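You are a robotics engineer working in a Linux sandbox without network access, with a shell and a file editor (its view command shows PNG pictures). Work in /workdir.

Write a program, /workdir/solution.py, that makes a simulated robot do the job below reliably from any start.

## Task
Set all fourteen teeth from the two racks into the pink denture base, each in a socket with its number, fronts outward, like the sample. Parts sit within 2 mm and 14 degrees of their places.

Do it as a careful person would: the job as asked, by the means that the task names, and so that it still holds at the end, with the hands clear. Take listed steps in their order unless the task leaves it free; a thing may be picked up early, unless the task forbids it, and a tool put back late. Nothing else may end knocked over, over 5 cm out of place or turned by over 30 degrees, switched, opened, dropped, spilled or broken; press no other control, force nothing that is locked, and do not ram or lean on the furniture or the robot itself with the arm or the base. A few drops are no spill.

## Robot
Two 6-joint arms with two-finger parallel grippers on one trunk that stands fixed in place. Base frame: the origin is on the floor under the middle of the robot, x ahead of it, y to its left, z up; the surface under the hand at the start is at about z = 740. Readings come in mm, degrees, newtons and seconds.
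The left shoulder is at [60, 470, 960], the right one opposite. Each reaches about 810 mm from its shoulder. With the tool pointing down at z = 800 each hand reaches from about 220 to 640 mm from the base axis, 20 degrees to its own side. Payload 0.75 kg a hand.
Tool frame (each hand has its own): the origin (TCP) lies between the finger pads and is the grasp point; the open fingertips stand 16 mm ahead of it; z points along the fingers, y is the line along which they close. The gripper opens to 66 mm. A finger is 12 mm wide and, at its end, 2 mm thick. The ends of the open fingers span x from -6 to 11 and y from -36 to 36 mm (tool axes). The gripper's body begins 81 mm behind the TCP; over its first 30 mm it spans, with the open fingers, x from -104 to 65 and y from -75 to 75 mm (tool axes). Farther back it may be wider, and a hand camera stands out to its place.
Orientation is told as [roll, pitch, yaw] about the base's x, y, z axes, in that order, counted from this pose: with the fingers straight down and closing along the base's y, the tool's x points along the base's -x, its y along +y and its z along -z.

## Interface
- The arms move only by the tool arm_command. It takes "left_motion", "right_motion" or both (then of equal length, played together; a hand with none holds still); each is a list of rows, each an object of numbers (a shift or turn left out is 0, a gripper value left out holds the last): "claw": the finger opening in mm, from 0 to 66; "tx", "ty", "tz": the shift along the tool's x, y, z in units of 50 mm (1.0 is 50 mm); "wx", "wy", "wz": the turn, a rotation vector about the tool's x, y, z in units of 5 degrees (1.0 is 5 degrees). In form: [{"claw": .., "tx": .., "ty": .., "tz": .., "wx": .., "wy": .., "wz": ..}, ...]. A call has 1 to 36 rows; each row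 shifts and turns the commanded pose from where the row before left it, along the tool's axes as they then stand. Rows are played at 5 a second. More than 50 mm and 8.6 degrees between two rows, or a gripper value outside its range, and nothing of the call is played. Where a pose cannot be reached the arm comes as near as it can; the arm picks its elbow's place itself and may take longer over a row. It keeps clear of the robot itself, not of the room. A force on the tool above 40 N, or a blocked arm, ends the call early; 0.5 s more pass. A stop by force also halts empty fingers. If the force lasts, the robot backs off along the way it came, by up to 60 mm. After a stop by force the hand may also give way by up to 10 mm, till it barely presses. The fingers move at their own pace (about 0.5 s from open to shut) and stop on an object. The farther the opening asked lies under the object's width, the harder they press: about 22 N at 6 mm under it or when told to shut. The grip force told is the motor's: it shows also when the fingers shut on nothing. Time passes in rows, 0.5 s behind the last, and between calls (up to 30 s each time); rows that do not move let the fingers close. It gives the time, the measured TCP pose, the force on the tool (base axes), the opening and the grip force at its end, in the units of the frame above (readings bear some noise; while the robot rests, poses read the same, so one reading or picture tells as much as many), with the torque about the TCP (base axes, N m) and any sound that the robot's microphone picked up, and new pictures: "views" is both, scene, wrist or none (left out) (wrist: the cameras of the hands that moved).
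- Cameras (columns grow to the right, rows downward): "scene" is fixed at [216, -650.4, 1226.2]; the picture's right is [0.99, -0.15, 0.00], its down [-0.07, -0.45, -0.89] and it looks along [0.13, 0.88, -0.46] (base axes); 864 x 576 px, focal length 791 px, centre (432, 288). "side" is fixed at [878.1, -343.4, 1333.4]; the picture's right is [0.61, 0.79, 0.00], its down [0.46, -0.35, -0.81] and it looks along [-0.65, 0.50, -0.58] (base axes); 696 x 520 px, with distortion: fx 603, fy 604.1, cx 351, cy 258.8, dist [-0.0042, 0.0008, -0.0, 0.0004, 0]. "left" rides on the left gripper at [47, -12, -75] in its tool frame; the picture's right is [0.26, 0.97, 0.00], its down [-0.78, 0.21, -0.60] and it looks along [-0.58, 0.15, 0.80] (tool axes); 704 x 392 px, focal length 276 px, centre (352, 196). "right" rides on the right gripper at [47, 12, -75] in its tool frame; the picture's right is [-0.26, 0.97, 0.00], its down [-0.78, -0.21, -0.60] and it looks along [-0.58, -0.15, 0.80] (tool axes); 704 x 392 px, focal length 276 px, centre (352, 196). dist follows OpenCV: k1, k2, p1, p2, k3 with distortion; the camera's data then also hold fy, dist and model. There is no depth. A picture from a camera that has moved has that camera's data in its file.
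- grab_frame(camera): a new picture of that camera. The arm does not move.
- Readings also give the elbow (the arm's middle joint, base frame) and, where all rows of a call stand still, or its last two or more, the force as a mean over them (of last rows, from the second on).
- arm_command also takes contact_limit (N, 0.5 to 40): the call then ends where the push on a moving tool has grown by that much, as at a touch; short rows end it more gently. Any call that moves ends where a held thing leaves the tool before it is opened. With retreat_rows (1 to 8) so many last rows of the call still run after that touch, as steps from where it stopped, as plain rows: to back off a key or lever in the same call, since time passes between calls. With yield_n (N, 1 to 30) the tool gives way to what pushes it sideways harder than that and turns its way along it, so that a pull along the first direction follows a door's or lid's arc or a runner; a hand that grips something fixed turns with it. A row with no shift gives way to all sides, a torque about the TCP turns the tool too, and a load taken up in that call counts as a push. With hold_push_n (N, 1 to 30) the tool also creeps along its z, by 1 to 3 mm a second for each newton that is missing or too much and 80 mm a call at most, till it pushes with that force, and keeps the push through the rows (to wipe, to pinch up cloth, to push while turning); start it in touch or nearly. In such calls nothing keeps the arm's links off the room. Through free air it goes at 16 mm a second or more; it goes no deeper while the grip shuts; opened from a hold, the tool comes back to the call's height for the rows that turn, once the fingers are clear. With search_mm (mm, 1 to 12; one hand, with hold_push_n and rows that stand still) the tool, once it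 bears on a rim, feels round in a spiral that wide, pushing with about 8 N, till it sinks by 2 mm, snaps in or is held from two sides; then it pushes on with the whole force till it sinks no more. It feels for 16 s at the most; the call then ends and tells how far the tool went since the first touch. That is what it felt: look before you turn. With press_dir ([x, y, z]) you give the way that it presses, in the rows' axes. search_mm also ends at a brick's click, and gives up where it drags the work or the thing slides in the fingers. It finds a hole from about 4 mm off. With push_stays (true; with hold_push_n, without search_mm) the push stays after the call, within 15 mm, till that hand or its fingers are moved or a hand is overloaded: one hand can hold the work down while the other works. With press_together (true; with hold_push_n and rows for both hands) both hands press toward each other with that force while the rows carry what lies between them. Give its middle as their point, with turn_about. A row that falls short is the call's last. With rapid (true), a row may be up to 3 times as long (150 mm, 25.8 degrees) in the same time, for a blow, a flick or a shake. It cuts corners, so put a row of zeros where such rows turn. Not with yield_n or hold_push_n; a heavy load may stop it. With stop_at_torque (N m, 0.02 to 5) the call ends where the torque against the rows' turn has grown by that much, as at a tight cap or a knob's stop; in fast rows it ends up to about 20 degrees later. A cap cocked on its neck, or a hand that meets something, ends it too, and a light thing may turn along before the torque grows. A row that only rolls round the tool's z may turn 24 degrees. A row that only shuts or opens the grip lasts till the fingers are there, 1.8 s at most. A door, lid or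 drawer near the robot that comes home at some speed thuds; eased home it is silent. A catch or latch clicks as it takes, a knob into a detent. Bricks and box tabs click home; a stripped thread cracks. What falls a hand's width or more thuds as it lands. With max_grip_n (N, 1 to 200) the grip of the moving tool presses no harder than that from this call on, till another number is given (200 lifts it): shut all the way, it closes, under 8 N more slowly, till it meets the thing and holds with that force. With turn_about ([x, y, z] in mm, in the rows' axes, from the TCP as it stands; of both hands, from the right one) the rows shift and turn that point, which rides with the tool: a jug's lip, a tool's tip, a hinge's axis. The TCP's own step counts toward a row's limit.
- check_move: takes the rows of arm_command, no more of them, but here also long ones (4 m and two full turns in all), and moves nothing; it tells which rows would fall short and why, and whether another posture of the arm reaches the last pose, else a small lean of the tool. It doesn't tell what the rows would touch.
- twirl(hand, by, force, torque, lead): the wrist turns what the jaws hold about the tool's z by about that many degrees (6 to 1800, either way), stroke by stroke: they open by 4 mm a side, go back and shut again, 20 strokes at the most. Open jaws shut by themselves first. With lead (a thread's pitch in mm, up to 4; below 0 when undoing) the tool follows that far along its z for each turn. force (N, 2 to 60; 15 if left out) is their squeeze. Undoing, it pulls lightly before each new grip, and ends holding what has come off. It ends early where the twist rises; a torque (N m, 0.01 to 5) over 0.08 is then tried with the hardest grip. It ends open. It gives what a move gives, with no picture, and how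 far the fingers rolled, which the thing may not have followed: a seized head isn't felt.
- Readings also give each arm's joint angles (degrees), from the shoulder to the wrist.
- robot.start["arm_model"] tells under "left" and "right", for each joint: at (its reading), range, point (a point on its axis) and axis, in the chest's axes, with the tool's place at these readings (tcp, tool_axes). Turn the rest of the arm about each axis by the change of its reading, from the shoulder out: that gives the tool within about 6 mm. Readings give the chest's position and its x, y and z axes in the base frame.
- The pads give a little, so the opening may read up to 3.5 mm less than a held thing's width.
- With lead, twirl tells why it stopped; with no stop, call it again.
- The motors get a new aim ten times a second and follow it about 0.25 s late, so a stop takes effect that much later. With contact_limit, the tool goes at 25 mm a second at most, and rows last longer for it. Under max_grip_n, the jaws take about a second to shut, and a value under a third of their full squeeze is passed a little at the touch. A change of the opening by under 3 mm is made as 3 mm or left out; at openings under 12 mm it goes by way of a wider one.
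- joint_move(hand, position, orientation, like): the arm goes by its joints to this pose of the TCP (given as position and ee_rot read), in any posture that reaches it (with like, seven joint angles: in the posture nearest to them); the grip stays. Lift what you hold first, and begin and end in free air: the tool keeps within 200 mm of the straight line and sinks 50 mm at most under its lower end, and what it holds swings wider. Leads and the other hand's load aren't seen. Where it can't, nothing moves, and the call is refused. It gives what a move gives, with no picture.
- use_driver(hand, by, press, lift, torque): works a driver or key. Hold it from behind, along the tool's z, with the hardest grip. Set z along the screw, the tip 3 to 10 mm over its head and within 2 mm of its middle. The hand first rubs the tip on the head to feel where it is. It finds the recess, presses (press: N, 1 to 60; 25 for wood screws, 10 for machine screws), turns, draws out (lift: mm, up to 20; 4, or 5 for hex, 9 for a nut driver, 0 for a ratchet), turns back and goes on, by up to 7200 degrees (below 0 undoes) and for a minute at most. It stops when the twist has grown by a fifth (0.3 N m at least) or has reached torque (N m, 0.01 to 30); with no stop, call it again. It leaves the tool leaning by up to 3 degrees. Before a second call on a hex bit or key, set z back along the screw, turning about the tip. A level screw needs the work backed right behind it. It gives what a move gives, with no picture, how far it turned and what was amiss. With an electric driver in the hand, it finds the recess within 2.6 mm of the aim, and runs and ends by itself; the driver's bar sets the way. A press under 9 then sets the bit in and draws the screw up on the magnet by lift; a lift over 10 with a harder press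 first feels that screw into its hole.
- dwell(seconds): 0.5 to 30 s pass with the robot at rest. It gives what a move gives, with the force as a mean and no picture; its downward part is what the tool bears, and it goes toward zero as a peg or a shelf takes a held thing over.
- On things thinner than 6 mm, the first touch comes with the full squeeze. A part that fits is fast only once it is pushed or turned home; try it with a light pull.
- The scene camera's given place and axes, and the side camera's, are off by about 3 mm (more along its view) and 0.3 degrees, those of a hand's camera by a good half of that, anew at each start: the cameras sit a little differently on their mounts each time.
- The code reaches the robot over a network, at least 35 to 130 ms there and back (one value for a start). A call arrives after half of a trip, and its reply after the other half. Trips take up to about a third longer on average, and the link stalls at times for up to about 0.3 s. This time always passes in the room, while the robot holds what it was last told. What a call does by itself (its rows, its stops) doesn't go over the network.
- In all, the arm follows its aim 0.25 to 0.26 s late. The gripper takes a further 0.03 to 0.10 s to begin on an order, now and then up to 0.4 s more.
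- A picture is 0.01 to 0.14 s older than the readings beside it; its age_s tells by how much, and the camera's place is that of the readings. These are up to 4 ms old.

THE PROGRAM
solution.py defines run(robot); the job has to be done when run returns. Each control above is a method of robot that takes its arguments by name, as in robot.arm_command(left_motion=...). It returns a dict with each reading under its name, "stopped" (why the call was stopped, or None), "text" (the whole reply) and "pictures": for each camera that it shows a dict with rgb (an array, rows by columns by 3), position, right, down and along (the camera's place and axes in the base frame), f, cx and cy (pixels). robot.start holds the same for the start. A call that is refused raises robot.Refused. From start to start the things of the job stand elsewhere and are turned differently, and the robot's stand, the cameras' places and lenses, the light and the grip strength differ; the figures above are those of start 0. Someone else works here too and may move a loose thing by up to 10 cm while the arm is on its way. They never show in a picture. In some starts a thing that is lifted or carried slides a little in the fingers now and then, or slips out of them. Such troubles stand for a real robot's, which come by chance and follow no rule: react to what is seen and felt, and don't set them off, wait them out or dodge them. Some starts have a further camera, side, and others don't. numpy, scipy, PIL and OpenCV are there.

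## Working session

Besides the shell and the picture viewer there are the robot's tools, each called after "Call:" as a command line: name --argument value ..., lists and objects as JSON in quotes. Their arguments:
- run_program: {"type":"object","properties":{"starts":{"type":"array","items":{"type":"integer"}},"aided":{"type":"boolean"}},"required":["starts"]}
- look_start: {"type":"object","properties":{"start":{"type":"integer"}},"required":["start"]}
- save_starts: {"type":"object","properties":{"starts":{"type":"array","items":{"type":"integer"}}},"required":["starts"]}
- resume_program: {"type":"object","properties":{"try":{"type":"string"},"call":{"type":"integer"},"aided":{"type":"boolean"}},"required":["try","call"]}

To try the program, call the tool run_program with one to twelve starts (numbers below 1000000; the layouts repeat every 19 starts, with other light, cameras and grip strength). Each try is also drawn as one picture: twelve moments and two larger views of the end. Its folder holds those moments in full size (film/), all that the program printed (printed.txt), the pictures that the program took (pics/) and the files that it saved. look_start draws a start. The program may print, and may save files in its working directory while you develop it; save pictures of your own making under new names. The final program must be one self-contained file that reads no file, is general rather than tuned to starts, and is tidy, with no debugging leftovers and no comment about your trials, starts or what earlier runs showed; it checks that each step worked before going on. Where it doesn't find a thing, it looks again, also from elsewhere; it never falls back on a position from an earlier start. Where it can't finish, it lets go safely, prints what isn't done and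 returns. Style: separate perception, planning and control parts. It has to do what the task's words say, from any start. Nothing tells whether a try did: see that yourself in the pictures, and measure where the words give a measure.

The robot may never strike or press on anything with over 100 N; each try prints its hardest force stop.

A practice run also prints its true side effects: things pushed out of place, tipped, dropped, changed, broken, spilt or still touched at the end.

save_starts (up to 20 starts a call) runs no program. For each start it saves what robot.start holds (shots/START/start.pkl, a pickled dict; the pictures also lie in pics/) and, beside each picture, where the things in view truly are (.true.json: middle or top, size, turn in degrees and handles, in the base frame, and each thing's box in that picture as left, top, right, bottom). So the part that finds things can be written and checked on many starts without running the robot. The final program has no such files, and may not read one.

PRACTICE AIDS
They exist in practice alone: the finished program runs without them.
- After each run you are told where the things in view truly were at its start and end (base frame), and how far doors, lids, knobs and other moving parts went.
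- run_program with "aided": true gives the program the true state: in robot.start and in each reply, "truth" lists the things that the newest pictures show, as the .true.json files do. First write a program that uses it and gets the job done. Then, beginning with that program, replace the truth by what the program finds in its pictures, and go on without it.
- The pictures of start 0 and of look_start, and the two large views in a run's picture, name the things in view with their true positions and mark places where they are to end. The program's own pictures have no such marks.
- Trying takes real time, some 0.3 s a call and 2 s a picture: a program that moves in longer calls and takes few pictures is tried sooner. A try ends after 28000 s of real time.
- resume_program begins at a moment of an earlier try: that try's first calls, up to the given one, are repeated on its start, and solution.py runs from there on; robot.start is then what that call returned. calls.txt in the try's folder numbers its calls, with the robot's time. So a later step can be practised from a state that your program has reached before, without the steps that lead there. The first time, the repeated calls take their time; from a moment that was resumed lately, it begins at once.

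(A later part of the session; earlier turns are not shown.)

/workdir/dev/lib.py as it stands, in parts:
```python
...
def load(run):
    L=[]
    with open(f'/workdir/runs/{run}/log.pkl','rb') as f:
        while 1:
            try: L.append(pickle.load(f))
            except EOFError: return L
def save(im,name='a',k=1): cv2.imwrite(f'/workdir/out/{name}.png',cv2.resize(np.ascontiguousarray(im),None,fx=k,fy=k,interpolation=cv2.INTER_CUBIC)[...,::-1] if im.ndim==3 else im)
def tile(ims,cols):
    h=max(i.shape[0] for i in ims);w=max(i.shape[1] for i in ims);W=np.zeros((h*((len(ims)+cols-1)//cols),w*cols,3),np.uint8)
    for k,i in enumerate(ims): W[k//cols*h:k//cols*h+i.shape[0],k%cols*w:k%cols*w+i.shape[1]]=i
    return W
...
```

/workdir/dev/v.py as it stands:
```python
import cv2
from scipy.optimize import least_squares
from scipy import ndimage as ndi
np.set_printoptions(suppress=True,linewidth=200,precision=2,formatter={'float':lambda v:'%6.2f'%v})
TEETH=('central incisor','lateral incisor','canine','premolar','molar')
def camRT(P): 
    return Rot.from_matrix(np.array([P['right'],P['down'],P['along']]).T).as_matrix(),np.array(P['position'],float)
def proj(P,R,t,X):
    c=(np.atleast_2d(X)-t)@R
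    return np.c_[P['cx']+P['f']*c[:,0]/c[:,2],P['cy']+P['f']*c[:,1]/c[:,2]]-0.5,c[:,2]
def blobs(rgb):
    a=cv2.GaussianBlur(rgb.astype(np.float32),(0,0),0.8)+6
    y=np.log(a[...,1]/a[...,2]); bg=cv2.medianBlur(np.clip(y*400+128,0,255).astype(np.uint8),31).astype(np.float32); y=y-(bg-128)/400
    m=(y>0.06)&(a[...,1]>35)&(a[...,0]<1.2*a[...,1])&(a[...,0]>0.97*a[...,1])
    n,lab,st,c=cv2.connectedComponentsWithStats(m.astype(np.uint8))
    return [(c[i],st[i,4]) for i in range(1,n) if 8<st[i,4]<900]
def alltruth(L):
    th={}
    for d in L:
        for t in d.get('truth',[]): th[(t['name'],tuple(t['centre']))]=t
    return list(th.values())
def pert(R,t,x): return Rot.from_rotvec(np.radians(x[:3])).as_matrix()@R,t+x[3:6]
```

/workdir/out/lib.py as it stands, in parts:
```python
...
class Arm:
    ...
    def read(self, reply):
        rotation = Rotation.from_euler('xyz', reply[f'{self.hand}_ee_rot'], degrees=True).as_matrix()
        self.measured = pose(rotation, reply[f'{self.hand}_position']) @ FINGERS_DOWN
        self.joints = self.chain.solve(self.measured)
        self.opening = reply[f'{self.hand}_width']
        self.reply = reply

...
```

```bash
cd /workdir; cat src/m_arm.py src/n_survey.py dev/t1.py dev/wrap.py dev/lib.py dev/build.sh dev/c2.py
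```

```text
# ======================================================================================
# Control: one arm
# ======================================================================================

class Arm:
    """Moves one arm to true poses in spite of the sag and friction of its joints.

    Friction holds a joint still until its aim is a dead band away.  So a joint that is to
    move is aimed that much beyond its goal, and every move ends with all aims set back to
    the middles of their bands, where nothing creeps.
    """

    SAG = np.array([0, 0.0030, 0.0015, 0, 0, 0])        # degrees for each millimetre of lever

    def __init__(self, robot, hand):
        self.robot, self.hand = robot, hand
        self.chain = Chain(robot.start['arm_model'][hand], np.array(robot.start['chest position']))
        self.band = np.array([0.14, 1.2, 0.38, 0.13, 0.24, 0.14])
        self.bias = np.zeros(6)
        self.read(robot.start)
        self.aim = self.measured
        self.calibration = Calibration(self.chain, inverse(self.measured) @ camera_pose(robot.start['pictures'][hand]))

    @property
    def tool(self):
        return self.calibration.tool(self.joints)

    def read(self, reply):
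        rotation = Rotation.from_euler('xyz', reply[f'{self.hand}_ee_rot'], degrees=True).as_matrix()
        self.measured = pose(rotation, reply[f'{self.hand}_position']) @ FINGERS_DOWN
        self.joints = self.chain.solve(self.measured)
        self.opening = reply[f'{self.hand}_width']
        self.reply = reply

    def view(self):
        """The view of the hand's camera from where it stands."""
        picture = (self.reply.get('pictures') or {}).get(self.hand)
        if picture is None:
            picture = self.robot.grab_frame(camera=self.hand)['pictures'][self.hand]
        return View(picture, self.calibration, self.joints, self.opening)

    def jump(self, joints):
        """Go by the robot's own joint move, which also makes its aim known exactly."""
        aim = self.chain.tool(joints)
        angles = Rotation.from_matrix((aim @ inverse(FINGERS_DOWN))[:3, :3]).as_euler('xyz', degrees=True)
        self.read(self.robot.joint_move(hand=self.hand, position=aim[:3, 3].tolist(), orientation=angles.tolist()))
        self.aim = aim

    def play(self, aims, opening=None, look=False, **options):
        """Send a row for each set of joint aims; True if all were played."""
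        most_mm, most_degrees = (140, 24) if options.get('rapid') else (48, 8.2)
        rows = []
        for aim in self.chain.tool(np.array(aims)):
            step = step_of(inverse(self.aim) @ aim)
            count = int(max(length(step[:3]) / most_mm, length(step[3:]) / most_degrees)) + 1
            for index in range(count):
                travel = step[:3] @ motion(step * index / count)[:3, :3]
                values = np.r_[travel / 50, step[3:] / 5] / count
                rows.append(dict(zip(('tx', 'ty', 'tz', 'wx', 'wy', 'wz'), values.tolist())))
            self.aim = aim
        if opening is not None:
            rows[0]['claw'] = float(opening)
        while rows:
            part, rows = rows[:36], rows[36:]
            views = 'wrist' if look and not rows else 'none'
            self.read(self.robot.arm_command(**{f'{self.hand}_motion': part}, views=views, **options))
            if self.reply['stopped']:
                self.aim = self.measured
                return False
        return True

    def resting_aim(self, joints):
        return joints - self.SAG * self.chain.levers(joints) - self.bias

    def follow(self, path, **options):
        """Pass through a list of joint angles and come to rest at the last."""
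        aims, previous, way = [], self.joints, np.zeros(6)
        for joints in path:
            way = np.where(np.abs(joints - previous) > 0.02, np.sign(joints - previous), way)
            aims.append(self.resting_aim(joints) + way * self.band)
            previous = joints
        return self.play(aims + [aims[-1], self.resting_aim(path[-1])], **options)

    def travel(self, goal, floor=None, **options):
        """Swing to some joint angles; on the way the fingertips keep above floor."""
        distance = length(self.chain.tool(goal)[:3, 3] - self.measured[:3, 3])
        count = int(max(distance / 45, np.abs(goal - self.joints).max() / 16)) + 2
        share = (1 - np.cos(np.linspace(0, np.pi, count + 1)[1:, None])) / 2
        path = self.joints + share * (goal - self.joints)
        if floor is not None:
            for joints in path[:-1]:
                lack = floor - carry(self.calibration.tool(joints), FINGERTIP)[2]
                joints[1] += max(lack, 0) / self.chain.jacobian(joints, FINGERTIP)[1, 2]
        return self.follow(path, rapid=True, **options)

    def glide(self, goal, pace=10.0, **options):
        """Take the tool straight to a true pose, pace millimetres to the row."""
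        start = self.tool
        step = step_of(inverse(start) @ goal)
        count = int(max(length(step[:3]) / pace, length(step[3:]) / 6)) + 1
        path = [self.calibration.solve(start @ motion(step * index / count)) for index in range(1, count + 1)]
        return self.follow(np.clip(path, Chain.LOWEST - 3, Chain.HIGHEST + 3), **options)

    def nudge(self, change, learn=True, **options):
        """Turn some joints a little while friction holds the others; learn their bands from it."""
        goal, way = self.joints + change, np.sign(change)
        rest = self.resting_aim(goal)
        done = self.play([rest + way * self.band] * 2 + [rest], **options)
        if done and learn:
            miss = np.clip(self.joints - goal, -0.6, 0.6)
            self.bias += np.where(way, 0.15, 0.35) * miss
            self.band = np.maximum(self.band - 0.08 * way * miss, 0.08)
        return done

    def settle(self, point, target, level=0.3, height=0.8, tries=14):
        """Bring a point of the tool to a target within some tolerances; True if it got there."""
        for _ in range(tries):
            error = target - carry(self.tool, point)
            if length(error[:2]) <= level and abs(error[2]) <= height:
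                return True
            used = [0, 1, 4] if abs(error[2]) > 0.7 * height else [0, 4]
            swings = self.chain.jacobian(self.joints, point)[used, :len(used)]
            angles = np.linalg.solve(swings.T, error[:len(used)])
            change = np.zeros(6)
            change[used] = np.clip(angles * (np.abs(angles) * length(swings) > 0.6 * level), -3, 3)
            if not self.nudge(change):
                return False
        return False

    def grip(self, opening, **options):
        """Move the fingers alone."""
        return self.play([self.resting_aim(self.joints)] * 2, opening, **options)


# ======================================================================================
# Control: looking round and calibrating
# ======================================================================================

class Trouble(Exception):
    """A step did not work."""


def park(arm):
    """Fold an arm away on its own side."""
    joints = np.array([np.copysign(10, -arm.chain.shoulder[1]), 0, 108, 0, 72, 0], float)
    if np.abs(arm.joints - joints).max() > 8:
        arm.travel(joints, floor=TRAVEL_Z + 20)
        arm.jump(joints)


def survey(arm):
    """Views of the part of the table that an arm reaches."""
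    views, inward = [], -np.sign(arm.chain.shoulder[1])
    for azimuth, radius, lean, spin in ((14, 370, 0, 20), (12, 540, 0, -30), (26, 600, 14, 25), (32, 450, 0, -50),
                                        (45, 350, -8, 10), (56, 480, 0, -25), (44, 590, 10, 0)):
        tool = (shift(*arm.chain.shoulder[:2], TABLE_Z + 150) @ turn('z', inward * azimuth) @ shift(radius, 0, 0)
                @ turn('y', 180 - lean) @ turn('z', inward * spin))
        arm.travel(arm.calibration.solve(tool), opening=WIDE_OPEN, look=True)
        views.append(arm.view())
    return views


def face(arm, target, distance, lean, side_lean, spin):
    """Joint angles that put a target into the finger-free half of the hand's view.

    The hand leans further outward than asked where it could not reach otherwise.
    """
    azimuth = heading(target - arm.chain.shoulder)
    for extra in range(0, 50, 3):
        tool = (shift(*target) @ turn('z', azimuth) @ turn('x', side_lean) @ turn('y', 180 - lean - extra)
                @ turn('z', spin) @ shift(-8, 0, -distance - FINGERTIP[2]))
        joints = arm.calibration.solve(tool)
        if arm.chain.allows(joints, 5) and lean + extra <= 40:
            return joints
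    return None


def sight_base(view, near):
    """The base's pose as a view shows it, whether or not its camera is calibrated; or None."""
    places = [place for place in pink_places(view) if gap(place, near) < 90]
    if places:
        _, base = match_base(view, min(places, key=lambda place: gap(place, near)), (0.88, 0.94, 1.0, 1.06, 1.12))
        base, agreeing = fit_base([view], base, SOCKETS, [9, 9, 9, 6, 6, 6], (5, 3, 2, 1.5, 1.5))
        if agreeing > 110:
            return base
    return None


def circle_base(arm, near):
    """Look at the base from many sides: the matched rims and the base's pose in each view."""
    sightings, place = [], np.r_[near[:2], RIM_Z]
    for distance, lean, side_lean, spin in ((70, 0, 0, 0), (50, 0, 0, -75), (45, 0, 22, -150), (45, 24, 0, -95),
                                            (40, 20, -20, -10), (45, 0, -24, 80), (50, 0, 0, 155), (45, 26, 18, 60)):
        joints = face(arm, place, distance, lean, side_lean, spin)
        if joints is None:
            continue
        arm.travel(joints, floor=TRAVEL_Z, opening=WIDE_OPEN, look=True)
        view = arm.view()
        base = sight_base(view, place)
        if base is not None:
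            sightings.append((rim_edges(view, base, SOCKETS, 1.5), base))
            place = np.r_[base[:2, 3], base[2, 3] if len(sightings) > 1 else max(base[2, 3], RIM_Z)]
        elif not sightings:
            break
    return sightings


def look_round(arms):
    """Calibrate both arms.  Returns the base's pose and the places that may hold teeth."""
    views = []
    for arm in arms:
        views += survey(arm)
        park(arm)
    fingers = []
    for arm in arms:
        own = [view for view in views if view.calibration is arm.calibration]
        for reach in (14, 5, 2):
            edges = [finger_edges(view, reach) for view in own[1:5]]
            calibrate(edges, [], [], np.eye(4), np.zeros((0, 3)))
        fingers += edges
    for view in views:
        view.relocate()
    pink = [place for view in views for place in pink_places(view)]
    pink.sort(key=lambda place: abs(place[1]))
    sightings, tried = [], []
    for place in pink:
        if not sightings and all(gap(place, other) > 60 for other in tried):
            tried.append(place)
            for arm in sorted(arms, key=lambda arm: gap(arm.chain.shoulder, place)):
                if arm is arms[0] or True:
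                    sightings += circle_base(arm, place)
                    park(arm)
    if not sightings:
        raise Trouble('the pink base was not found')
    rims = [edges for edges, _ in sightings]
    base = standing(*sightings[0][1][:2, 3], RIM_Z, yaw_of(sightings[0][1]))
    base, _, typical = calibrate(fingers, rims, [], base, np.zeros((0, 3)))
    for view in views:
        view.relocate()
    seen = [(view, ivory_spots(view)) for view in views + [edges.view for edges in rims]]
    for radius in (10, 6, 4):
        marks, votes, chances, spots = gather_spots(seen, radius)
        sure = (votes >= 3) & (votes > 0.5 * chances)
        renumber = np.cumsum(sure) - 1
        spots = [(view, renumber[which[sure[which]]], pixels[sure[which]]) for view, which, pixels in spots]
        base, _, typical = calibrate(fingers, rims, spots, base, marks[sure])
    return base, gather_spots(seen, 7)[:3], typical


TRAVEL_Z = RIM_Z + 42
def run(robot):
    arms=[Arm(robot,h) for h in('left','right')]
    for a in arms: a.jump(np.array([np.copysign(10,-a.chain.shoulder[1]),0,108,0,72,0],float))
    base,(marks,votes,chances),typ=look_round(arms)
    note('base',base[:3,3],yaw_of(base),typ)
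    for a in arms: note(a.calibration.values)
    for m,v,c in zip(marks,votes,chances): note(m,v,c)
    T=[t for t in robot.start['truth'] if 'size' in t and max(t['size'])<25]
    D=[];rng=np.random.default_rng(0)
    for arm in arms:
        for t in T:
            c=np.array(t['centre'],float)
            if min(arms,key=lambda a:gap(a.chain.shoulder,c)) is not arm: continue
            if gap(c,base[:3,3])<100: continue
            j=face(arm,c+[0,0,100],10,0,0,0)
            if j is None: continue
            arm.travel(j,floor=TRAVEL_Z,opening=40)
            for k,(lean,side,spin) in enumerate(((0,0,-135),(0,0,-45),(0,0,45),(0,0,135),(25,0,20),(0,25,-90),(0,-25,90))):
                j=face(arm,c,30,lean,side,spin+rng.uniform(-20,20))
                if j is None: continue
                arm.travel(j,floor=TABLE_Z+35,look=True);v=arm.view()
                D.append(dict(truth=t,n=_R.n,hand=arm.hand,joints=v.joints,camera=v.camera,opening=v.opening))
            arm.glide(shift(0,0,80)@arm.tool,25)
            # fine positioning test
            for k in range(2):
                tgt=carry(arm.tool,FINGERTIP)+rng.uniform(-2,2,3);n0=_R.n;ok=arm.settle(FINGERTIP,tgt);n1=_R.n;p0=carry(arm.tool,FINGERTIP)
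                J=arm.chain.jacobian(arm.joints,FINGERTIP)[1];arm.nudge(np.array([0,-4/J[2],0,0,0,0]),learn=False);d=carry(arm.tool,FINGERTIP)-p0
                note('settle',arm.hand,ok,n1-n0,'elbow %.0f'%arm.joints[2],'drop %.1f'%d[2],'dev',(d-J*d[2]/J[2])[:2],arm.bias,arm.band)
        park(arm)
    _pk.dump(dict(D=D,cal={a.hand:(a.calibration.values,a.calibration.nominal_mount) for a in arms},base=base),open('d.pkl','wb'))


# ---- development wrapper
import pickle as _pk, sys as _sys, time as _time, traceback as _tb
np.set_printoptions(suppress=True,linewidth=220,precision=2,formatter={'float':lambda v:'%.2f'%v})
class _Log:
    def __init__(s,r):
        s.r=r;s.start=r.start;s.Refused=r.Refused;s.f=open('log.pkl','wb');s.n=0;s.t=0;s.truth={};s.put('start',{},r.start)
    def put(s,name,kw,rep):
        d={k:v for k,v in rep.items()};d['pictures']={c:dict(p) for c,p in (rep.get('pictures') or {}).items()};d['call']=name;d['kw']=kw
        s.t=rep.get('time',s.t)
        if rep.get('truth'): s.truth=rep['truth']
        _pk.dump(d,s.f);s.f.flush()
        if rep.get('stopped') or 'reach' in rep.get('text','') or 'sound' in rep.get('text',''): print('#%d'%s.n,'STOP',rep.get('stopped'),[l for l in rep['text'].split('\n') if 'reach' in l or 'sound' in l])
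    def __getattr__(s,name):
        def call(**kw):
            rep=getattr(s.r,name)(**kw);s.n+=1;s.put(name,kw,rep);return rep
        return call
_run=run
def note(*a): print('#%d t%.0f'%(_R.n,_R.t),*a,flush=True)
def run(robot):
    global _R
    old=_sys.stdout;_sys.stdout=open('out.txt','w');t0=_time.time();c0=_time.process_time();_R=_Log(robot)
    try: _run(_R)
    except Exception: print(_tb.format_exc())
    finally:
        print('wall %.0f cpu %.0f'%(_time.time()-t0,_time.process_time()-c0));_sys.stdout.close();_sys.stdout=old;print(''.join(open('out.txt').readlines()[-3:])[-400:])
exec(open('/workdir/out/lib.py').read())
import pickle,sys,time
np.set_printoptions(suppress=True,linewidth=220,precision=2,formatter={'float':lambda v:'%.2f'%v})
def load(run):
    L=[]
    with open(f'/workdir/runs/{run}/log.pkl','rb') as f:
        while 1:
            try: L.append(pickle.load(f))
            except EOFError: return L
def save(im,name='a',k=1): cv2.imwrite(f'/workdir/out/{name}.png',cv2.resize(np.ascontiguousarray(im),None,fx=k,fy=k,interpolation=cv2.INTER_CUBIC)[...,::-1] if im.ndim==3 else im)
def tile(ims,cols):
    h=max(i.shape[0] for i in ims);w=max(i.shape[1] for i in ims);W=np.zeros((h*((len(ims)+cols-1)//cols),w*cols,3),np.uint8)
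    for k,i in enumerate(ims): W[k//cols*h:k//cols*h+i.shape[0],k%cols*w:k%cols*w+i.shape[1]]=i
    return W
class Fake:
    def __init__(s,start): s.start=start
#!/bin/bash
# build.sh [dev test file ...]  -> solution.py with logging wrapper;  build.sh final -> clean
cd /workdir
if [ "$1" == final ]; then cat src/*.py > solution.py; else cat src/*.py $(for f in "$@"; do echo dev/$f.py; done) dev/wrap.py > solution.py; fi
cat src/*.py > out/lib.py; python3 -m py_compile solution.py
exec(open('dev/lib.py').read())
# crop dataset
import glob
for run in sys.argv[1:]:
    L=load(run);d=pickle.load(open(f'runs/{run}/d.pkl','rb'));r=Fake(L[0]);A={h:Arm(r,h) for h in('left','right')}
    for h in A: A[h].calibration.values,A[h].calibration.nominal_mount=d['cal'][h]
    G={}
    for e in d['D']:
        v=View(L[e['n']]['pictures'][e['hand']],A[e['hand']].calibration,e['joints'],e['opening']);G.setdefault(tuple(e['truth']['centre']),(e['truth'],[]))[1].append(v)
    out=[]
    for t,V in G.values():
        c=np.array(t['centre'],float);P=[v.on_level(ivory_spots(v),SPOT_Z) for v in V];P=np.vstack(P);P=P[gap(P,c)<9];p=np.median(P,0)
        W=[]
        for v in V:
            u=np.round(v.project(p)).astype(int);x0,y0=np.clip(u-48,0,v.size-96);pic=dict(rgb=v.rgb[y0:y0+96,x0:x0+96].copy(),f=v.focal,cx=v.centre[0]+.5-x0,cy=v.centre[1]+.5-y0,position=v.camera[:3,3],right=v.camera[:3,0],down=v.camera[:3,1],along=v.camera[:3,2])
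            W.append(dict(pic=pic,colour=v.colour[y0:y0+96,x0:x0+96].copy(),mask=v.finger_mask[y0:y0+96,x0:x0+96].copy()))
        out.append(dict(truth=t,p=p,W=W,run=run,dyaw=yaw_of(d['base'])-L[0]['truth'][0]['yaw']))
    pickle.dump(out,open(f'out/crops_{run}.pkl','wb'));print(run,[(o['truth']['name'],len(o['W'])) for o in out])
```

```bash
cd /workdir; cat dev/c3.py dev/b4.py; cat > dev/c3.py <<'E'
exec(open('dev/lib.py').read())
C=pickle.load(open(f'out/crops_009_start{sys.argv[1]}.pkl','rb'))
ims=[]
for o in C:
    if any(k in o['truth']['name'] for k in sys.argv[2:]):
        row=[w['pic']['rgb'][20:76,20:76] for w in o['W']]; row+= [row[0]*0]*(7-len(row)); ims+=row; print(o['truth'],o['dyaw'])
save(tile(ims,7),k=4)
E
python3 dev/c3.py 0 incisor canine
```

```text
exec(open('dev/lib.py').read())
ims=[]
for run,names in(('009_start0',('lateral incisor','molar')),('009_start8',('central incisor','canine','molar')),('009_start12',('premolar','molar'))):
    D=pickle.load(open(f'out/crops_{run}.pkl','rb'))
    for n in names:
        o=[o for o in D if o['truth']['name']==n and len(o['W'])==7][0];ims+=[(w['colour'][20:76,20:76]*200).clip(0,255).astype(np.uint8) for w in o['W']]
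save(tile(ims,7),k=3.6)
exec(open('dev/base.py').read());exec(open('dev/v.py').read());exec(open('dev/arm.py').read());exec(open('dev/e5.py').read())
L=pickle.load(open('runs/007_start0/log.pkl','rb'))
KK={h:Kin(L[0]['arm_model'][h],np.array([0,0,960.])) for h in CAL}
def tool(d,h):
    K=KK[h];x=np.array(CAL[h]);q=K.ik(np.array(d[h+'_position']),rpy2R(d[h+'_ee_rot']),qof(d,h));g=-K.fk(q,True)[2][2]*180/np.pi/500
    p,R=K.fk(q+x[:6]+np.r_[0,x[6:10]*g[1:5],0]);return p+x[22:25],R
def cam(d,P,h):
    x=np.array(CAL[h]);R,t=camRT(P);p0,R0_=np.array(d[h+'_position']),rpy2R(d[h+'_ee_rot']);p1,R1=tool(d,h)
    return R1@Rot.from_rotvec(np.radians(x[16:19])).as_matrix()@R0_.T@R,p1+R1@(R0_.T@(t-p0)+x[19:22])
if __name__=='__main__':
  def g(im,gain=3): return np.clip((im/255.*gain)**.7*255,0,255).astype(np.uint8)
  ims=[]
  for i in (178,182,186,190):
    d=L[i-1];P=L[i]['pictures']['right'];Rc,tc=cam(d,P,'right');p,R=tool(d,'left');im=cv2.resize(g(P['rgb']),None,fx=1.1,fy=1.1)
    print(i,R.T@(tc-p))
    for z in(16,0,-20,-40):
        for a,b,c in(((-30,0,z),(30,0,z),(255,0,0)),((0,-30,z),(0,30,z),(0,255,0))):
            u=proj(P,Rc,tc,np.linspace(a,b,7)@R.T+p)[0]*1.1
            for k,v in enumerate(u): cv2.circle(im,tuple(int(w) for w in v),4 if k>3 else 2,c,-1)
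    ims.append(im)
  a=np.vstack([np.hstack(ims[:2]),np.hstack(ims[2:])])
  ims=[cv2.resize(g(L[i]['pictures']['left']['rgb'][110:300,180:520],2),(774,432),interpolation=cv2.INTER_CUBIC) for i in [[k for k,d in enumerate(L) if d['tag']=='over'][0],[k for k,d in enumerate(L) if d['tag']=='lift'][4]]]
  cv2.imwrite('out/a.png',np.vstack([a,np.hstack(ims)])[...,::-1])
{'name': 'canine', 'centre': [606.0, 56.0, 749.0], 'size': [7.0, 7.0, 18.0], 'yaw': 53.0, 'tilt': 0, 'foot_top_z': [740.0, 758.0]} 0.4023981166376487
{'name': 'canine', 'centre': [503.0, 125.0, 749.0], 'size': [7.0, 7.0, 18.0], 'yaw': 90.0, 'tilt': 0, 'foot_top_z': [740.0, 758.0]} 0.4023981166376487
{'name': 'central incisor', 'centre': [329.0, -31.0, 749.0], 'size': [7.0, 6.0, 17.0], 'yaw': 78.0, 'tilt': 0, 'foot_top_z': [740.0, 757.0]} 0.4023981166376487
{'name': 'lateral incisor', 'centre': [514.0, -11.0, 748.0], 'size': [5.0, 6.0, 16.0], 'yaw': -126.0, 'tilt': 0, 'foot_top_z': [740.0, 756.0]} 0.4023981166376487
{'name': 'lateral incisor', 'centre': [461.0, -101.0, 748.0], 'size': [5.0, 6.0, 16.0], 'yaw': 70.0, 'tilt': 0, 'foot_top_z': [740.0, 756.0]} 0.4023981166376487
```

View /workdir/out/a.png

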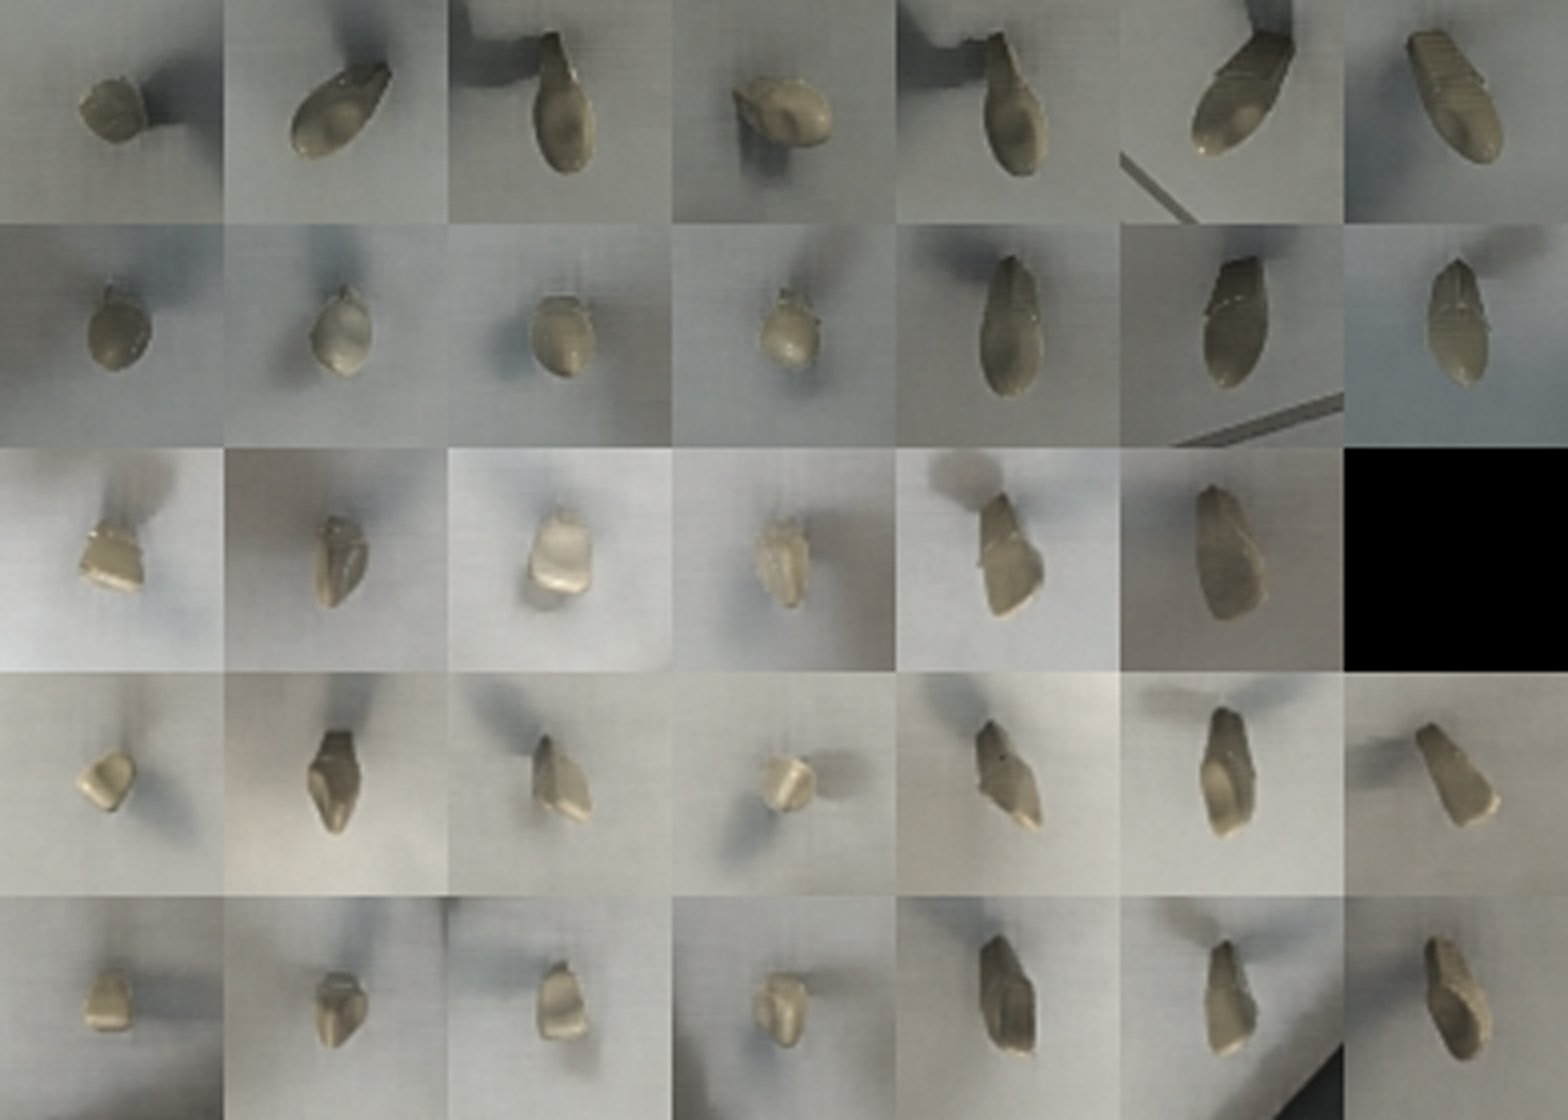

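```bash
cd /workdir; python3 dev/c3.py 8 molar
```

```text
{'name': 'premolar', 'centre': [291.0, 10.0, 748.0], 'size': [6.0, 8.0, 16.0], 'yaw': 138.0, 'tilt': 0, 'foot_top_z': [740.0, 756.0]} -0.242697893758276
{'name': 'premolar', 'centre': [348.0, 151.0, 748.0], 'size': [6.0, 8.0, 16.0], 'yaw': 69.0, 'tilt': 0, 'foot_top_z': [740.0, 756.0]} -0.242697893758276
{'name': 'molar', 'centre': [407.0, 101.0, 748.0], 'size': [9.0, 10.0, 15.0], 'yaw': 161.0, 'tilt': 0, 'foot_top_z': [740.0, 755.0]} -0.242697893758276
{'name': 'premolar', 'centre': [351.0, 43.0, 748.0], 'size': [6.0, 8.0, 16.0], 'yaw': -64.0, 'tilt': 0, 'foot_top_z': [740.0, 756.0]} -0.242697893758276
{'name': 'molar', 'centre': [380.0, 68.0, 748.0], 'size': [9.0, 10.0, 15.0], 'yaw': 74.0, 'tilt': 0, 'foot_top_z': [740.0, 755.0]} -0.242697893758276
{'name': 'molar', 'centre': [342.0, -10.0, 748.0], 'size': [9.0, 10.0, 15.0], 'yaw': -6.0, 'tilt': 0, 'foot_top_z': [740.0, 755.0]} -0.242697893758276
{'name': 'premolar', 'centre': [309.0, -45.0, 748.0], 'size': [6.0, 8.0, 16.0], 'yaw': 135.0, 'tilt': 0, 'foot_top_z': [740.0, 756.0]} -0.242697893758276
{'name': 'molar', 'centre': [343.0, -43.0, 748.0], 'size': [9.0, 10.0, 15.0], 'yaw': 74.0, 'tilt': 0, 'foot_top_z': [740.0, 755.0]} -0.242697893758276
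```

View /workdir/out/a.png

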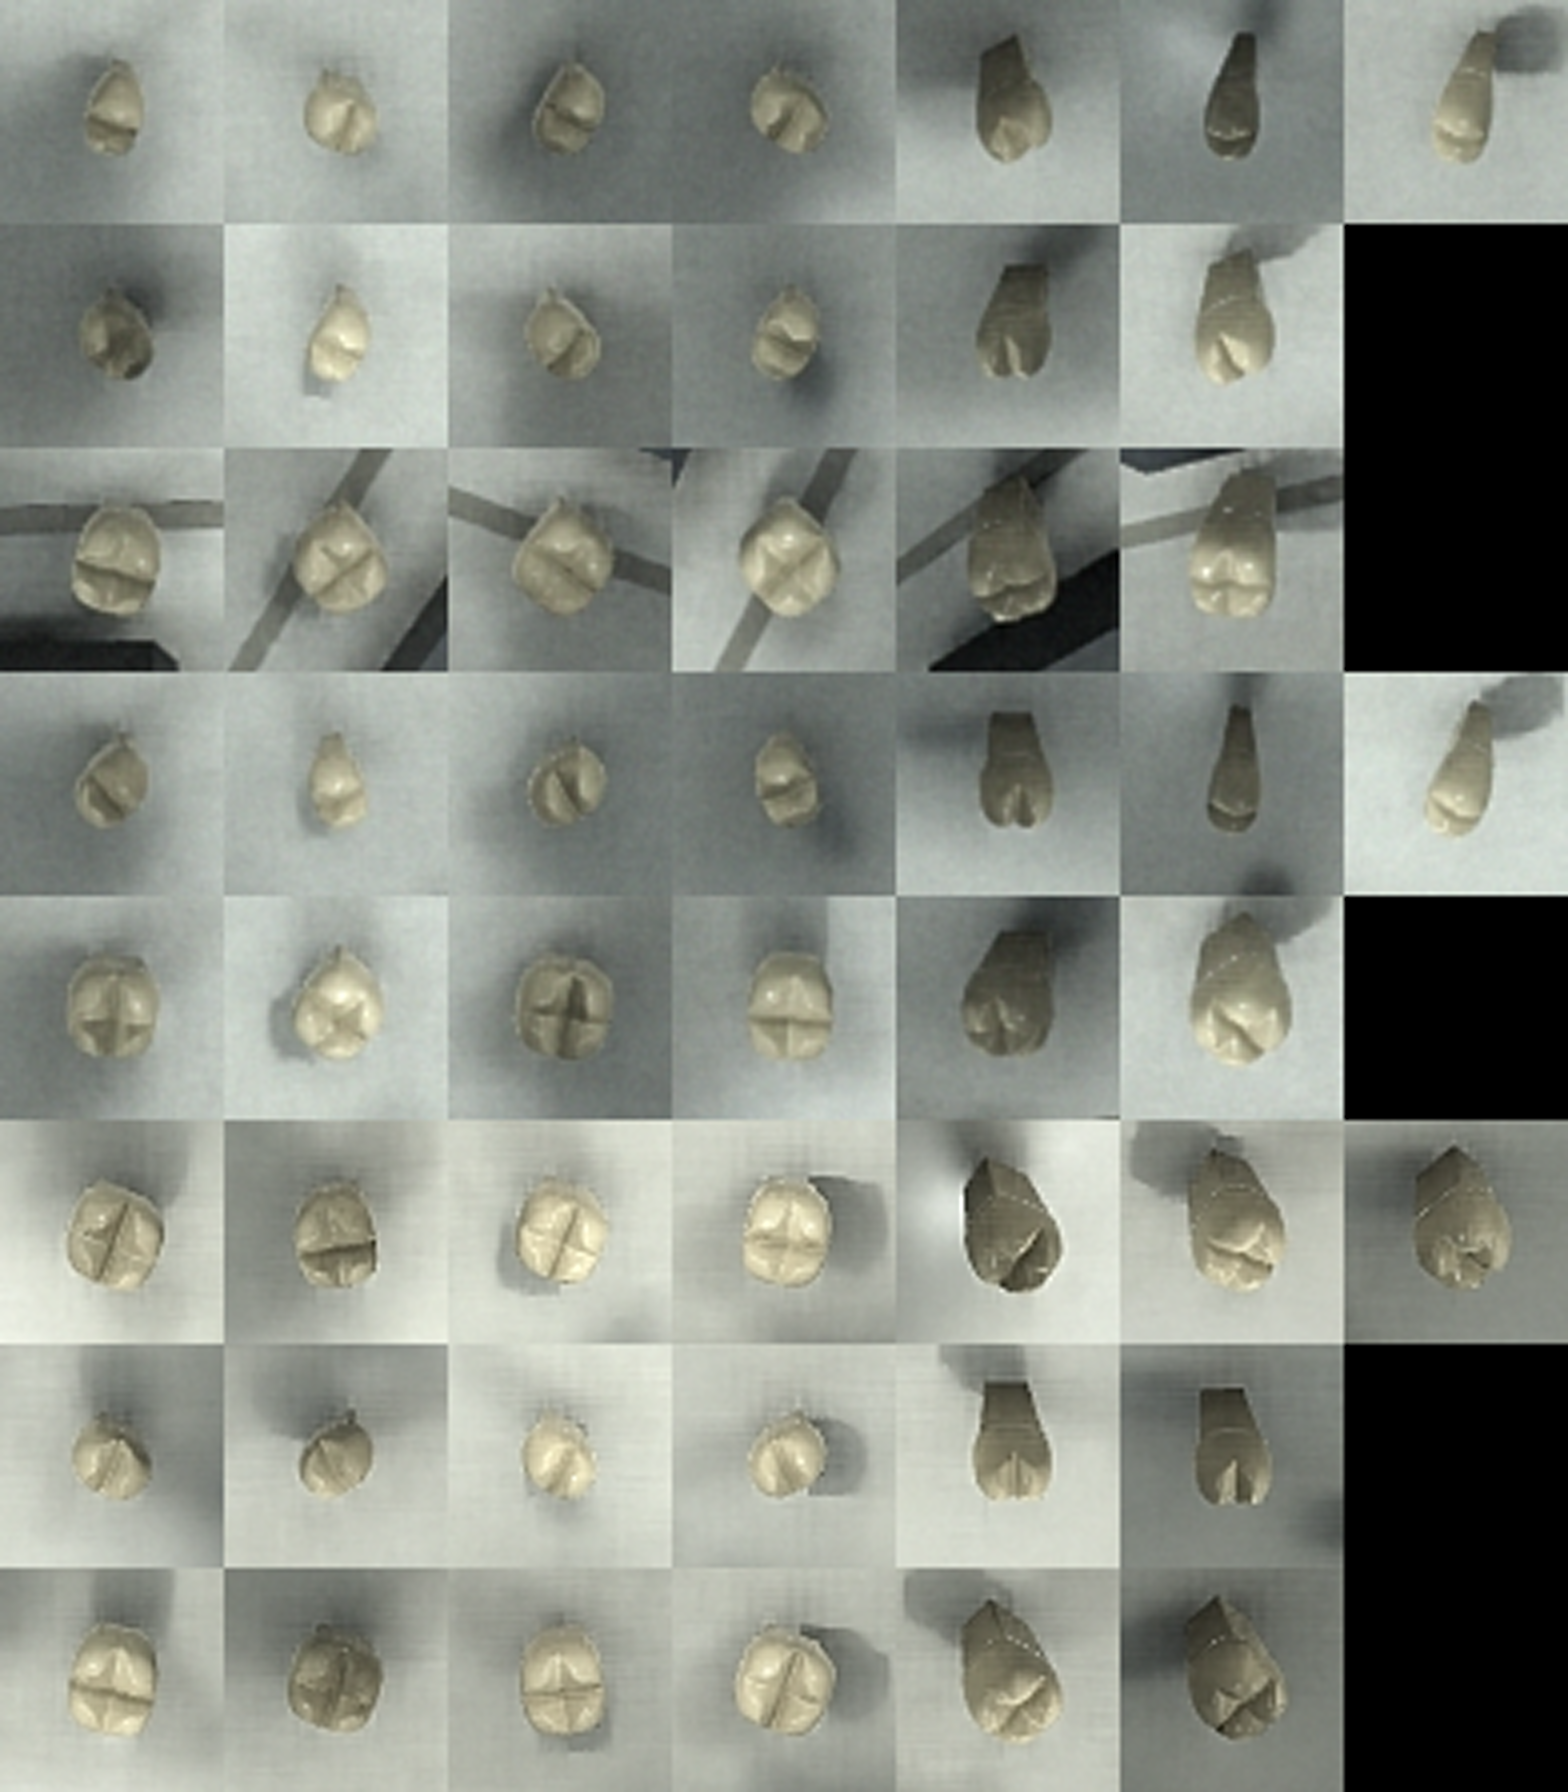

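```bash
cd /workdir; cat dev/e5.py | head -80; cat dev/b3.py; cat dev/b5.py
```

```text
CAL={'left':[0.152,-0.476,0.524,-0.543,-0.169,-0.822,0.114,-0.263,0.031,0.334,0,0,0,0,0,0,-0.129,-0.181,-0.103,1.271,-0.689,-2.246,-0.308,-0.232,-0.569],
'right':[-0.579,-0.315,0.747,2.01,0.803,0.227,0.287,-1.258,0.6,1.641,0,0,0,0,0,0,-0.024,-0.15,-1.09,1.302,-0.372,-0.068,2.711,-2.436,0.713]}
class TArm(Arm):
    def dq(s,q):
        x=np.array(CAL[s.h]);g=-s.K.fk(q,True)[2][2]*180/np.pi/500
        return x[:6]+np.r_[0,x[6:10]*g[1:5],0]
    def true(s):
        p,R=s.K.fk(s.q+s.dq(s.q));return p+CAL[s.h][22:25],R
    def inv(s,p,R,q0=None):
        p=np.array(p)-CAL[s.h][22:25]
        q=s.ik(p,R) if q0 is None else s.K.ik(p,R,q0)
        return s.K.fk(q-s.dq(q))
    def fine(s,p,R,tol=.7,n=4):
        pr,Rr=s.inv(p,R,s.q)
        for i in range(n):
            s.line(pr,Rr,hold=1,tag='fine'); e=s.p-pr; print('  fine',np.round(e,1),np.round(np.degrees(Rot.from_matrix(s.R@Rr.T).as_rotvec()),1))
            if np.abs(e).max()<tol: break
def Rz(a): return Rot.from_euler('z',a,degrees=True).as_matrix()
def run(robot):
    x=X(robot); t0=time.time()
    sys.stdout=open('out.txt','w')
    T=[t for t in robot.start['truth'] if 'size' in t][1:]
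    try:
        sync(x,'left',[330,400,950],[0,0,0]);sync(x,'right',[330,-400,950],[0,0,0])
        for h,o,idx in(('left','right',(7,9,3,4,5,6)),('right','left',(8,10,13))):
            sg=1 if o=='right' else -1
            az=np.radians(60*sg);z=np.array([np.cos(az),np.sin(az),0]);xx=np.array([np.sin(az),-np.cos(az),0])*sg
            Ro=np.c_[xx,np.cross(z,xx),z]
            A=TArm(x,h);B=TArm(x,o)
            po=np.array([370,110*sg,900.])
            rep=robot.arm_command(**{o+'_motion':[{'claw':0.0}]})
            sync(x,o,po-z*220,R2rpy(Ro));B.read();print(B.q)
            B.line(po,Ro,step=30)
            pb,Rb=B.true();cam=pb+Rb@[47,12*sg,-75]
            d=Rb@np.array([-.3,-.08*sg,1]);show=cam+d/np.linalg.norm(d)*42+[0,0,4]
            print('show',show);B.line(po-z*220,Ro,step=30)
            for i in idx:
                t=T[i];c=np.array(t['centre']);top=t['foot_top_z'][1]
                d=c[:2]-SH[h];azt=np.degrees(np.arctan2(d[1],d[0]))
                yaw=azt+(t['yaw']-azt+90)%180-90;R=rpy2R([0,0,yaw])
                print(i,t['name'],'yaw',yaw,t['yaw'])
                A.travel(*A.inv([c[0],c[1],880],R),claw=20,tag='over',views='wrist',hold=2)
                A.line(A.inv([c[0],c[1],top+16+10],R)[0],step=15,views='wrist',tag='pre')
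                A.fine([c[0],c[1],top+16+4],R,n=2);x.snap(h,'pre')
                A.fine([c[0],c[1],top+16-5],R);x.snap(h,'pre2')
                x.rec('grip',robot.arm_command(**{h+'_motion':[{'claw':0.0},{'claw':0.0}]},views='wrist'),hand=h,i=i);A.read();print('grip',x.last[h+'_width'],x.last[h+'_grasp_force'],np.round(A.true()[0]-[c[0],c[1],top+16],1))
                pg,Rg=A.true()
                A.line(A.p+[0,0,110],step=15,views='wrist',tag='lift')
                d=show[:2]-SH[h];az0=np.degrees(np.arctan2(d[1],d[0]))
                A.travel(*A.inv(show+[0,0,16],rpy2R([0,0,az0])))
                B.line(po,Ro,step=30)
                for k,a in enumerate((-150,-120,-90,-60,-30,0,30,60,90,120,150) if i not in(4,6,10,13) else (-90,-30,30,90)):
                    A.travel(*A.inv(show+[0,0,16],rpy2R([0,0,az0+a])),hold=2,tag='roll');x.snap(o,'show%d'%i)
                B.line(po-z*220,Ro,step=30)
                A.travel(*A.inv([c[0],c[1],880],R));A.line(A.inv([c[0],c[1],top+16+10],R)[0],step=15)
                A.fine(pg+[0,0,.5],Rg,n=2)
                x.rec('open',robot.arm_command(**{h+'_motion':[{'claw':20.0},{'claw':20.0}]},views='wrist'),hand=h);A.read()
                A.line(A.p+[0,0,110],step=15);sys.stdout.flush()
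            A.travel(np.array([330,400*sg,950.]),[0,0,0])
            sync(x,o,[330,-400*sg,950],[0,0,0])
    finally:
        x.save(); print('wall',time.time()-t0); sys.stdout.flush()
exec(open('dev/base.py').read());exec(open('dev/v.py').read())
for s in(0,7):
  D=pickle.load(open(f'runs/008_start{s}/d.pkl','rb'));L=pickle.load(open(f'runs/008_start{s}/log.pkl','rb'))
  for h in('left','right'):
    K=Kin(L[0]['arm_model'][h],np.array([0,0,960.]))
    for rr in (400,520,575,640,560):
        E=[d for d in D if d['h']==h and d['k']>0 and d['r']==rr and d['k']%10]
        J=K.fk(E[0]['q'],True)[2];J[3:]*=180/np.pi;Ji=np.linalg.inv(J);C=Ji@np.diag([.25]*3+[.0225]*3)@Ji.T
        band=np.array([.15,1.2,.4,.15,.27,.12])
        dq=np.array([d['dq'] for d in E]);mv=np.array([d['q1']-d['q'] for d in E])
        def f(x):
            c=dq+np.sign(dq)*band+x[:6];b=band+x[6:];q=c-np.clip(c,-b,b);c=dq+x[:6];q=np.clip(q,c-b,c+b)
            return np.r_[((q-mv)/np.sqrt(np.diag(C))).ravel(),x/.5]
        r=least_squares(f,np.zeros(12));print(s,h,rr,'q2 %.0f'%E[0]['q'][2],'bias',r.x[:6],'band',band+r.x[6:],'cart',J@r.x[:6])
print(L[1]['text'][:300]);print(L[2]['text'][:300])
exec(open('dev/base.py').read());exec(open('dev/v.py').read())
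V=[]
def add(key,d,P,h):
    R,t=camRT(P);p0,R0_=np.array(d[h+'_position']),rpy2R(d[h+'_ee_rot'])
    V.append(dict(key=key,h=h,w=d[h+'_width'],R=Rot.from_euler('xyz',[-36.62,0,75.16 if h=='left' else 104.84],degrees=True).as_matrix(),t=np.array([47.15,-12.5 if h=='left' else 12.5,-75.5]),P=P,F=np.log(cv2.GaussianBlur(P['rgb'].astype(np.float32).mean(2),(0,0),.6)+40),G=cv2.GaussianBlur(P['rgb'].astype(np.float32).mean(2),(0,0),.6)))
for s in range(19):
    d=pickle.load(open(f'shots/{s}/start.pkl','rb'))
    for h in('left','right'): add((s,h),d,d['pictures'][h],h)
L=pickle.load(open('runs/007_start0/log.pkl','rb'))
for d in L:
    if d['tag'] in('over',) or (d['tag']=='lift' and d[d['hand']+'_width']<.5): add((0,d['hand']),d,d['pictures'][d['hand']],d['hand'])
for h in('left','right'):
    W=[v for v in V if v['h']==h];print(h,np.mean([v['t'] for v in W],0),np.std([v['t'] for v in W],0),Rot.from_matrix([v['R'] for v in W]).mean().as_matrix().T.round(4).tolist(),{round(v['P']['f'],1) for v in W},{v['w'] for v in W})
H=np.array([[9.8,0,16],[9.8,1,16],[-.6,0,16],[14,2.5,-10],[14,14,-10],[-10,2.5,-10.]])
keys=sorted({v['key'] for v in V});M=np.zeros((len(keys),6))
def pj(v,H,m,sg): return proj(v['P'],*pert(v['R'],v['t'],m),(H+[0,v['w']/2,0])*[1,sg,1])[0]
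def tie(H): H[1,[0,2]]=H[0,[0,2]];H[2,2]=H[0,2];H[3]=H[4,0],H[5,1],-10
for it,rng in enumerate((10,8,5,3,2,2)):
    O=[]
    for v in V:
        m=M[keys.index(v['key'])]
        for sg in(1,-1):
            u=pj(v,H,m,sg);hull=cv2.convexHull(u.astype(np.float32),returnPoints=False)[:,0]
            for a,b in zip(hull,np.roll(hull,-1)):
                if min(a,b)>2 or (v['w']<1 and {a,b}!={1,4}) or abs(a-b) not in(3,2) or {a,b}=={1,3}: continue
                l=np.linalg.norm(u[b]-u[a]);k=int(min(8,l/2.5))
                if k<1: continue
                e=(u[b]-u[a])/l;n=np.array([e[1],-e[0]]);n*=np.sign(n@(u[a]-u.mean(0)));f=(np.arange(k)+1)/(k+1)*(0.8 if max(a,b)>2 else 1)
                if a>2: f=1-f
                c=u[a]+f[:,None]*(u[b]-u[a]);s=np.arange(-rng-1,rng+1.01,.25);g=c[:,None]+s[None,:,None]*n
                val=ndi.map_coordinates(v['G'],[g[...,1],g[...,0]],order=1);dd=val[:,6:]-val[:,:-6];j=dd.argmax(1);ok=dd.max(1)>20
                if ok.any(): O.append((v,sg,a,b,(c+s[3:-3][j][:,None]*n)[ok],n))
    fixed=np.ones(H.shape,bool);fixed[3:,2]=False;fixed[0,1]=False;fixed[2,1]=False;fixed[1,[0,2]]=False;fixed[2,2]=False;fixed[3]=False
    def f(x,sel=None):
        H2=H.copy();H2[fixed]=x[:fixed.sum()];tie(H2);M2=x[fixed.sum():].reshape(-1,6);o=[]
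        for v,sg,a,b,c,n in O:
            u=pj(v,H2,M2[keys.index(v['key'])],sg);e=u[b]-u[a];nn=np.array([e[1],-e[0]])/np.linalg.norm(e);o.append((c-u[a])@nn*np.sign(nn@n)/.3)
        return np.r_[np.concatenate(o),(M2/[.2,.2,.2,1.5,1.5,1.5]).ravel(),(H2-H).ravel()/5]
    x0=np.r_[H[fixed],M.ravel()];nf=fixed.sum();r0=f(x0);Sp=np.zeros((len(r0),len(x0)),bool);Sp[:,:nf]=1;i=0
    for v,sg,a,b,c,n in O: k=keys.index(v['key']);Sp[i:i+len(c),nf+6*k:nf+6*k+6]=1;i+=len(c)
    Sp[i:i+M.size,nf:]=np.eye(M.size)
    r=least_squares(f,x0,jac_sparsity=Sp,loss='soft_l1',max_nfev=12,tr_options=dict(atol=1e-10,btol=1e-10,maxiter=500));H[fixed]=r.x[:nf];tie(H);M=r.x[nf:].reshape(-1,6)
    print(it,i,np.median(np.abs(r.fun[:i]))*.3,H.round(2).tolist(),flush=True)
print(M.std(0),M.mean(0),[(k,M[keys.index(k)]) for k in((0,'left'),(0,'right'),(7,'left'))])
ims=[]
for v in (V[0],V[1],V[38],V[42],V[46],V[45]):
    im=cv2.resize((v['P']['rgb']/255.)**.6*255,None,fx=3,fy=3,interpolation=cv2.INTER_CUBIC).clip(0,255).astype(np.uint8)
    for sg in(1,-1): cv2.polylines(im,[cv2.convexHull(((pj(v,H,M[keys.index(v['key'])],sg)+.5)*3*16-8).astype(np.int32))],True,(255,0,0),1,cv2.LINE_AA,4)
    ims.append(im[330:700,680:1440])
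cv2.imwrite('out/a.png',np.vstack([np.hstack(ims[i:i+2]) for i in(0,2,4)])[...,::-1])
```

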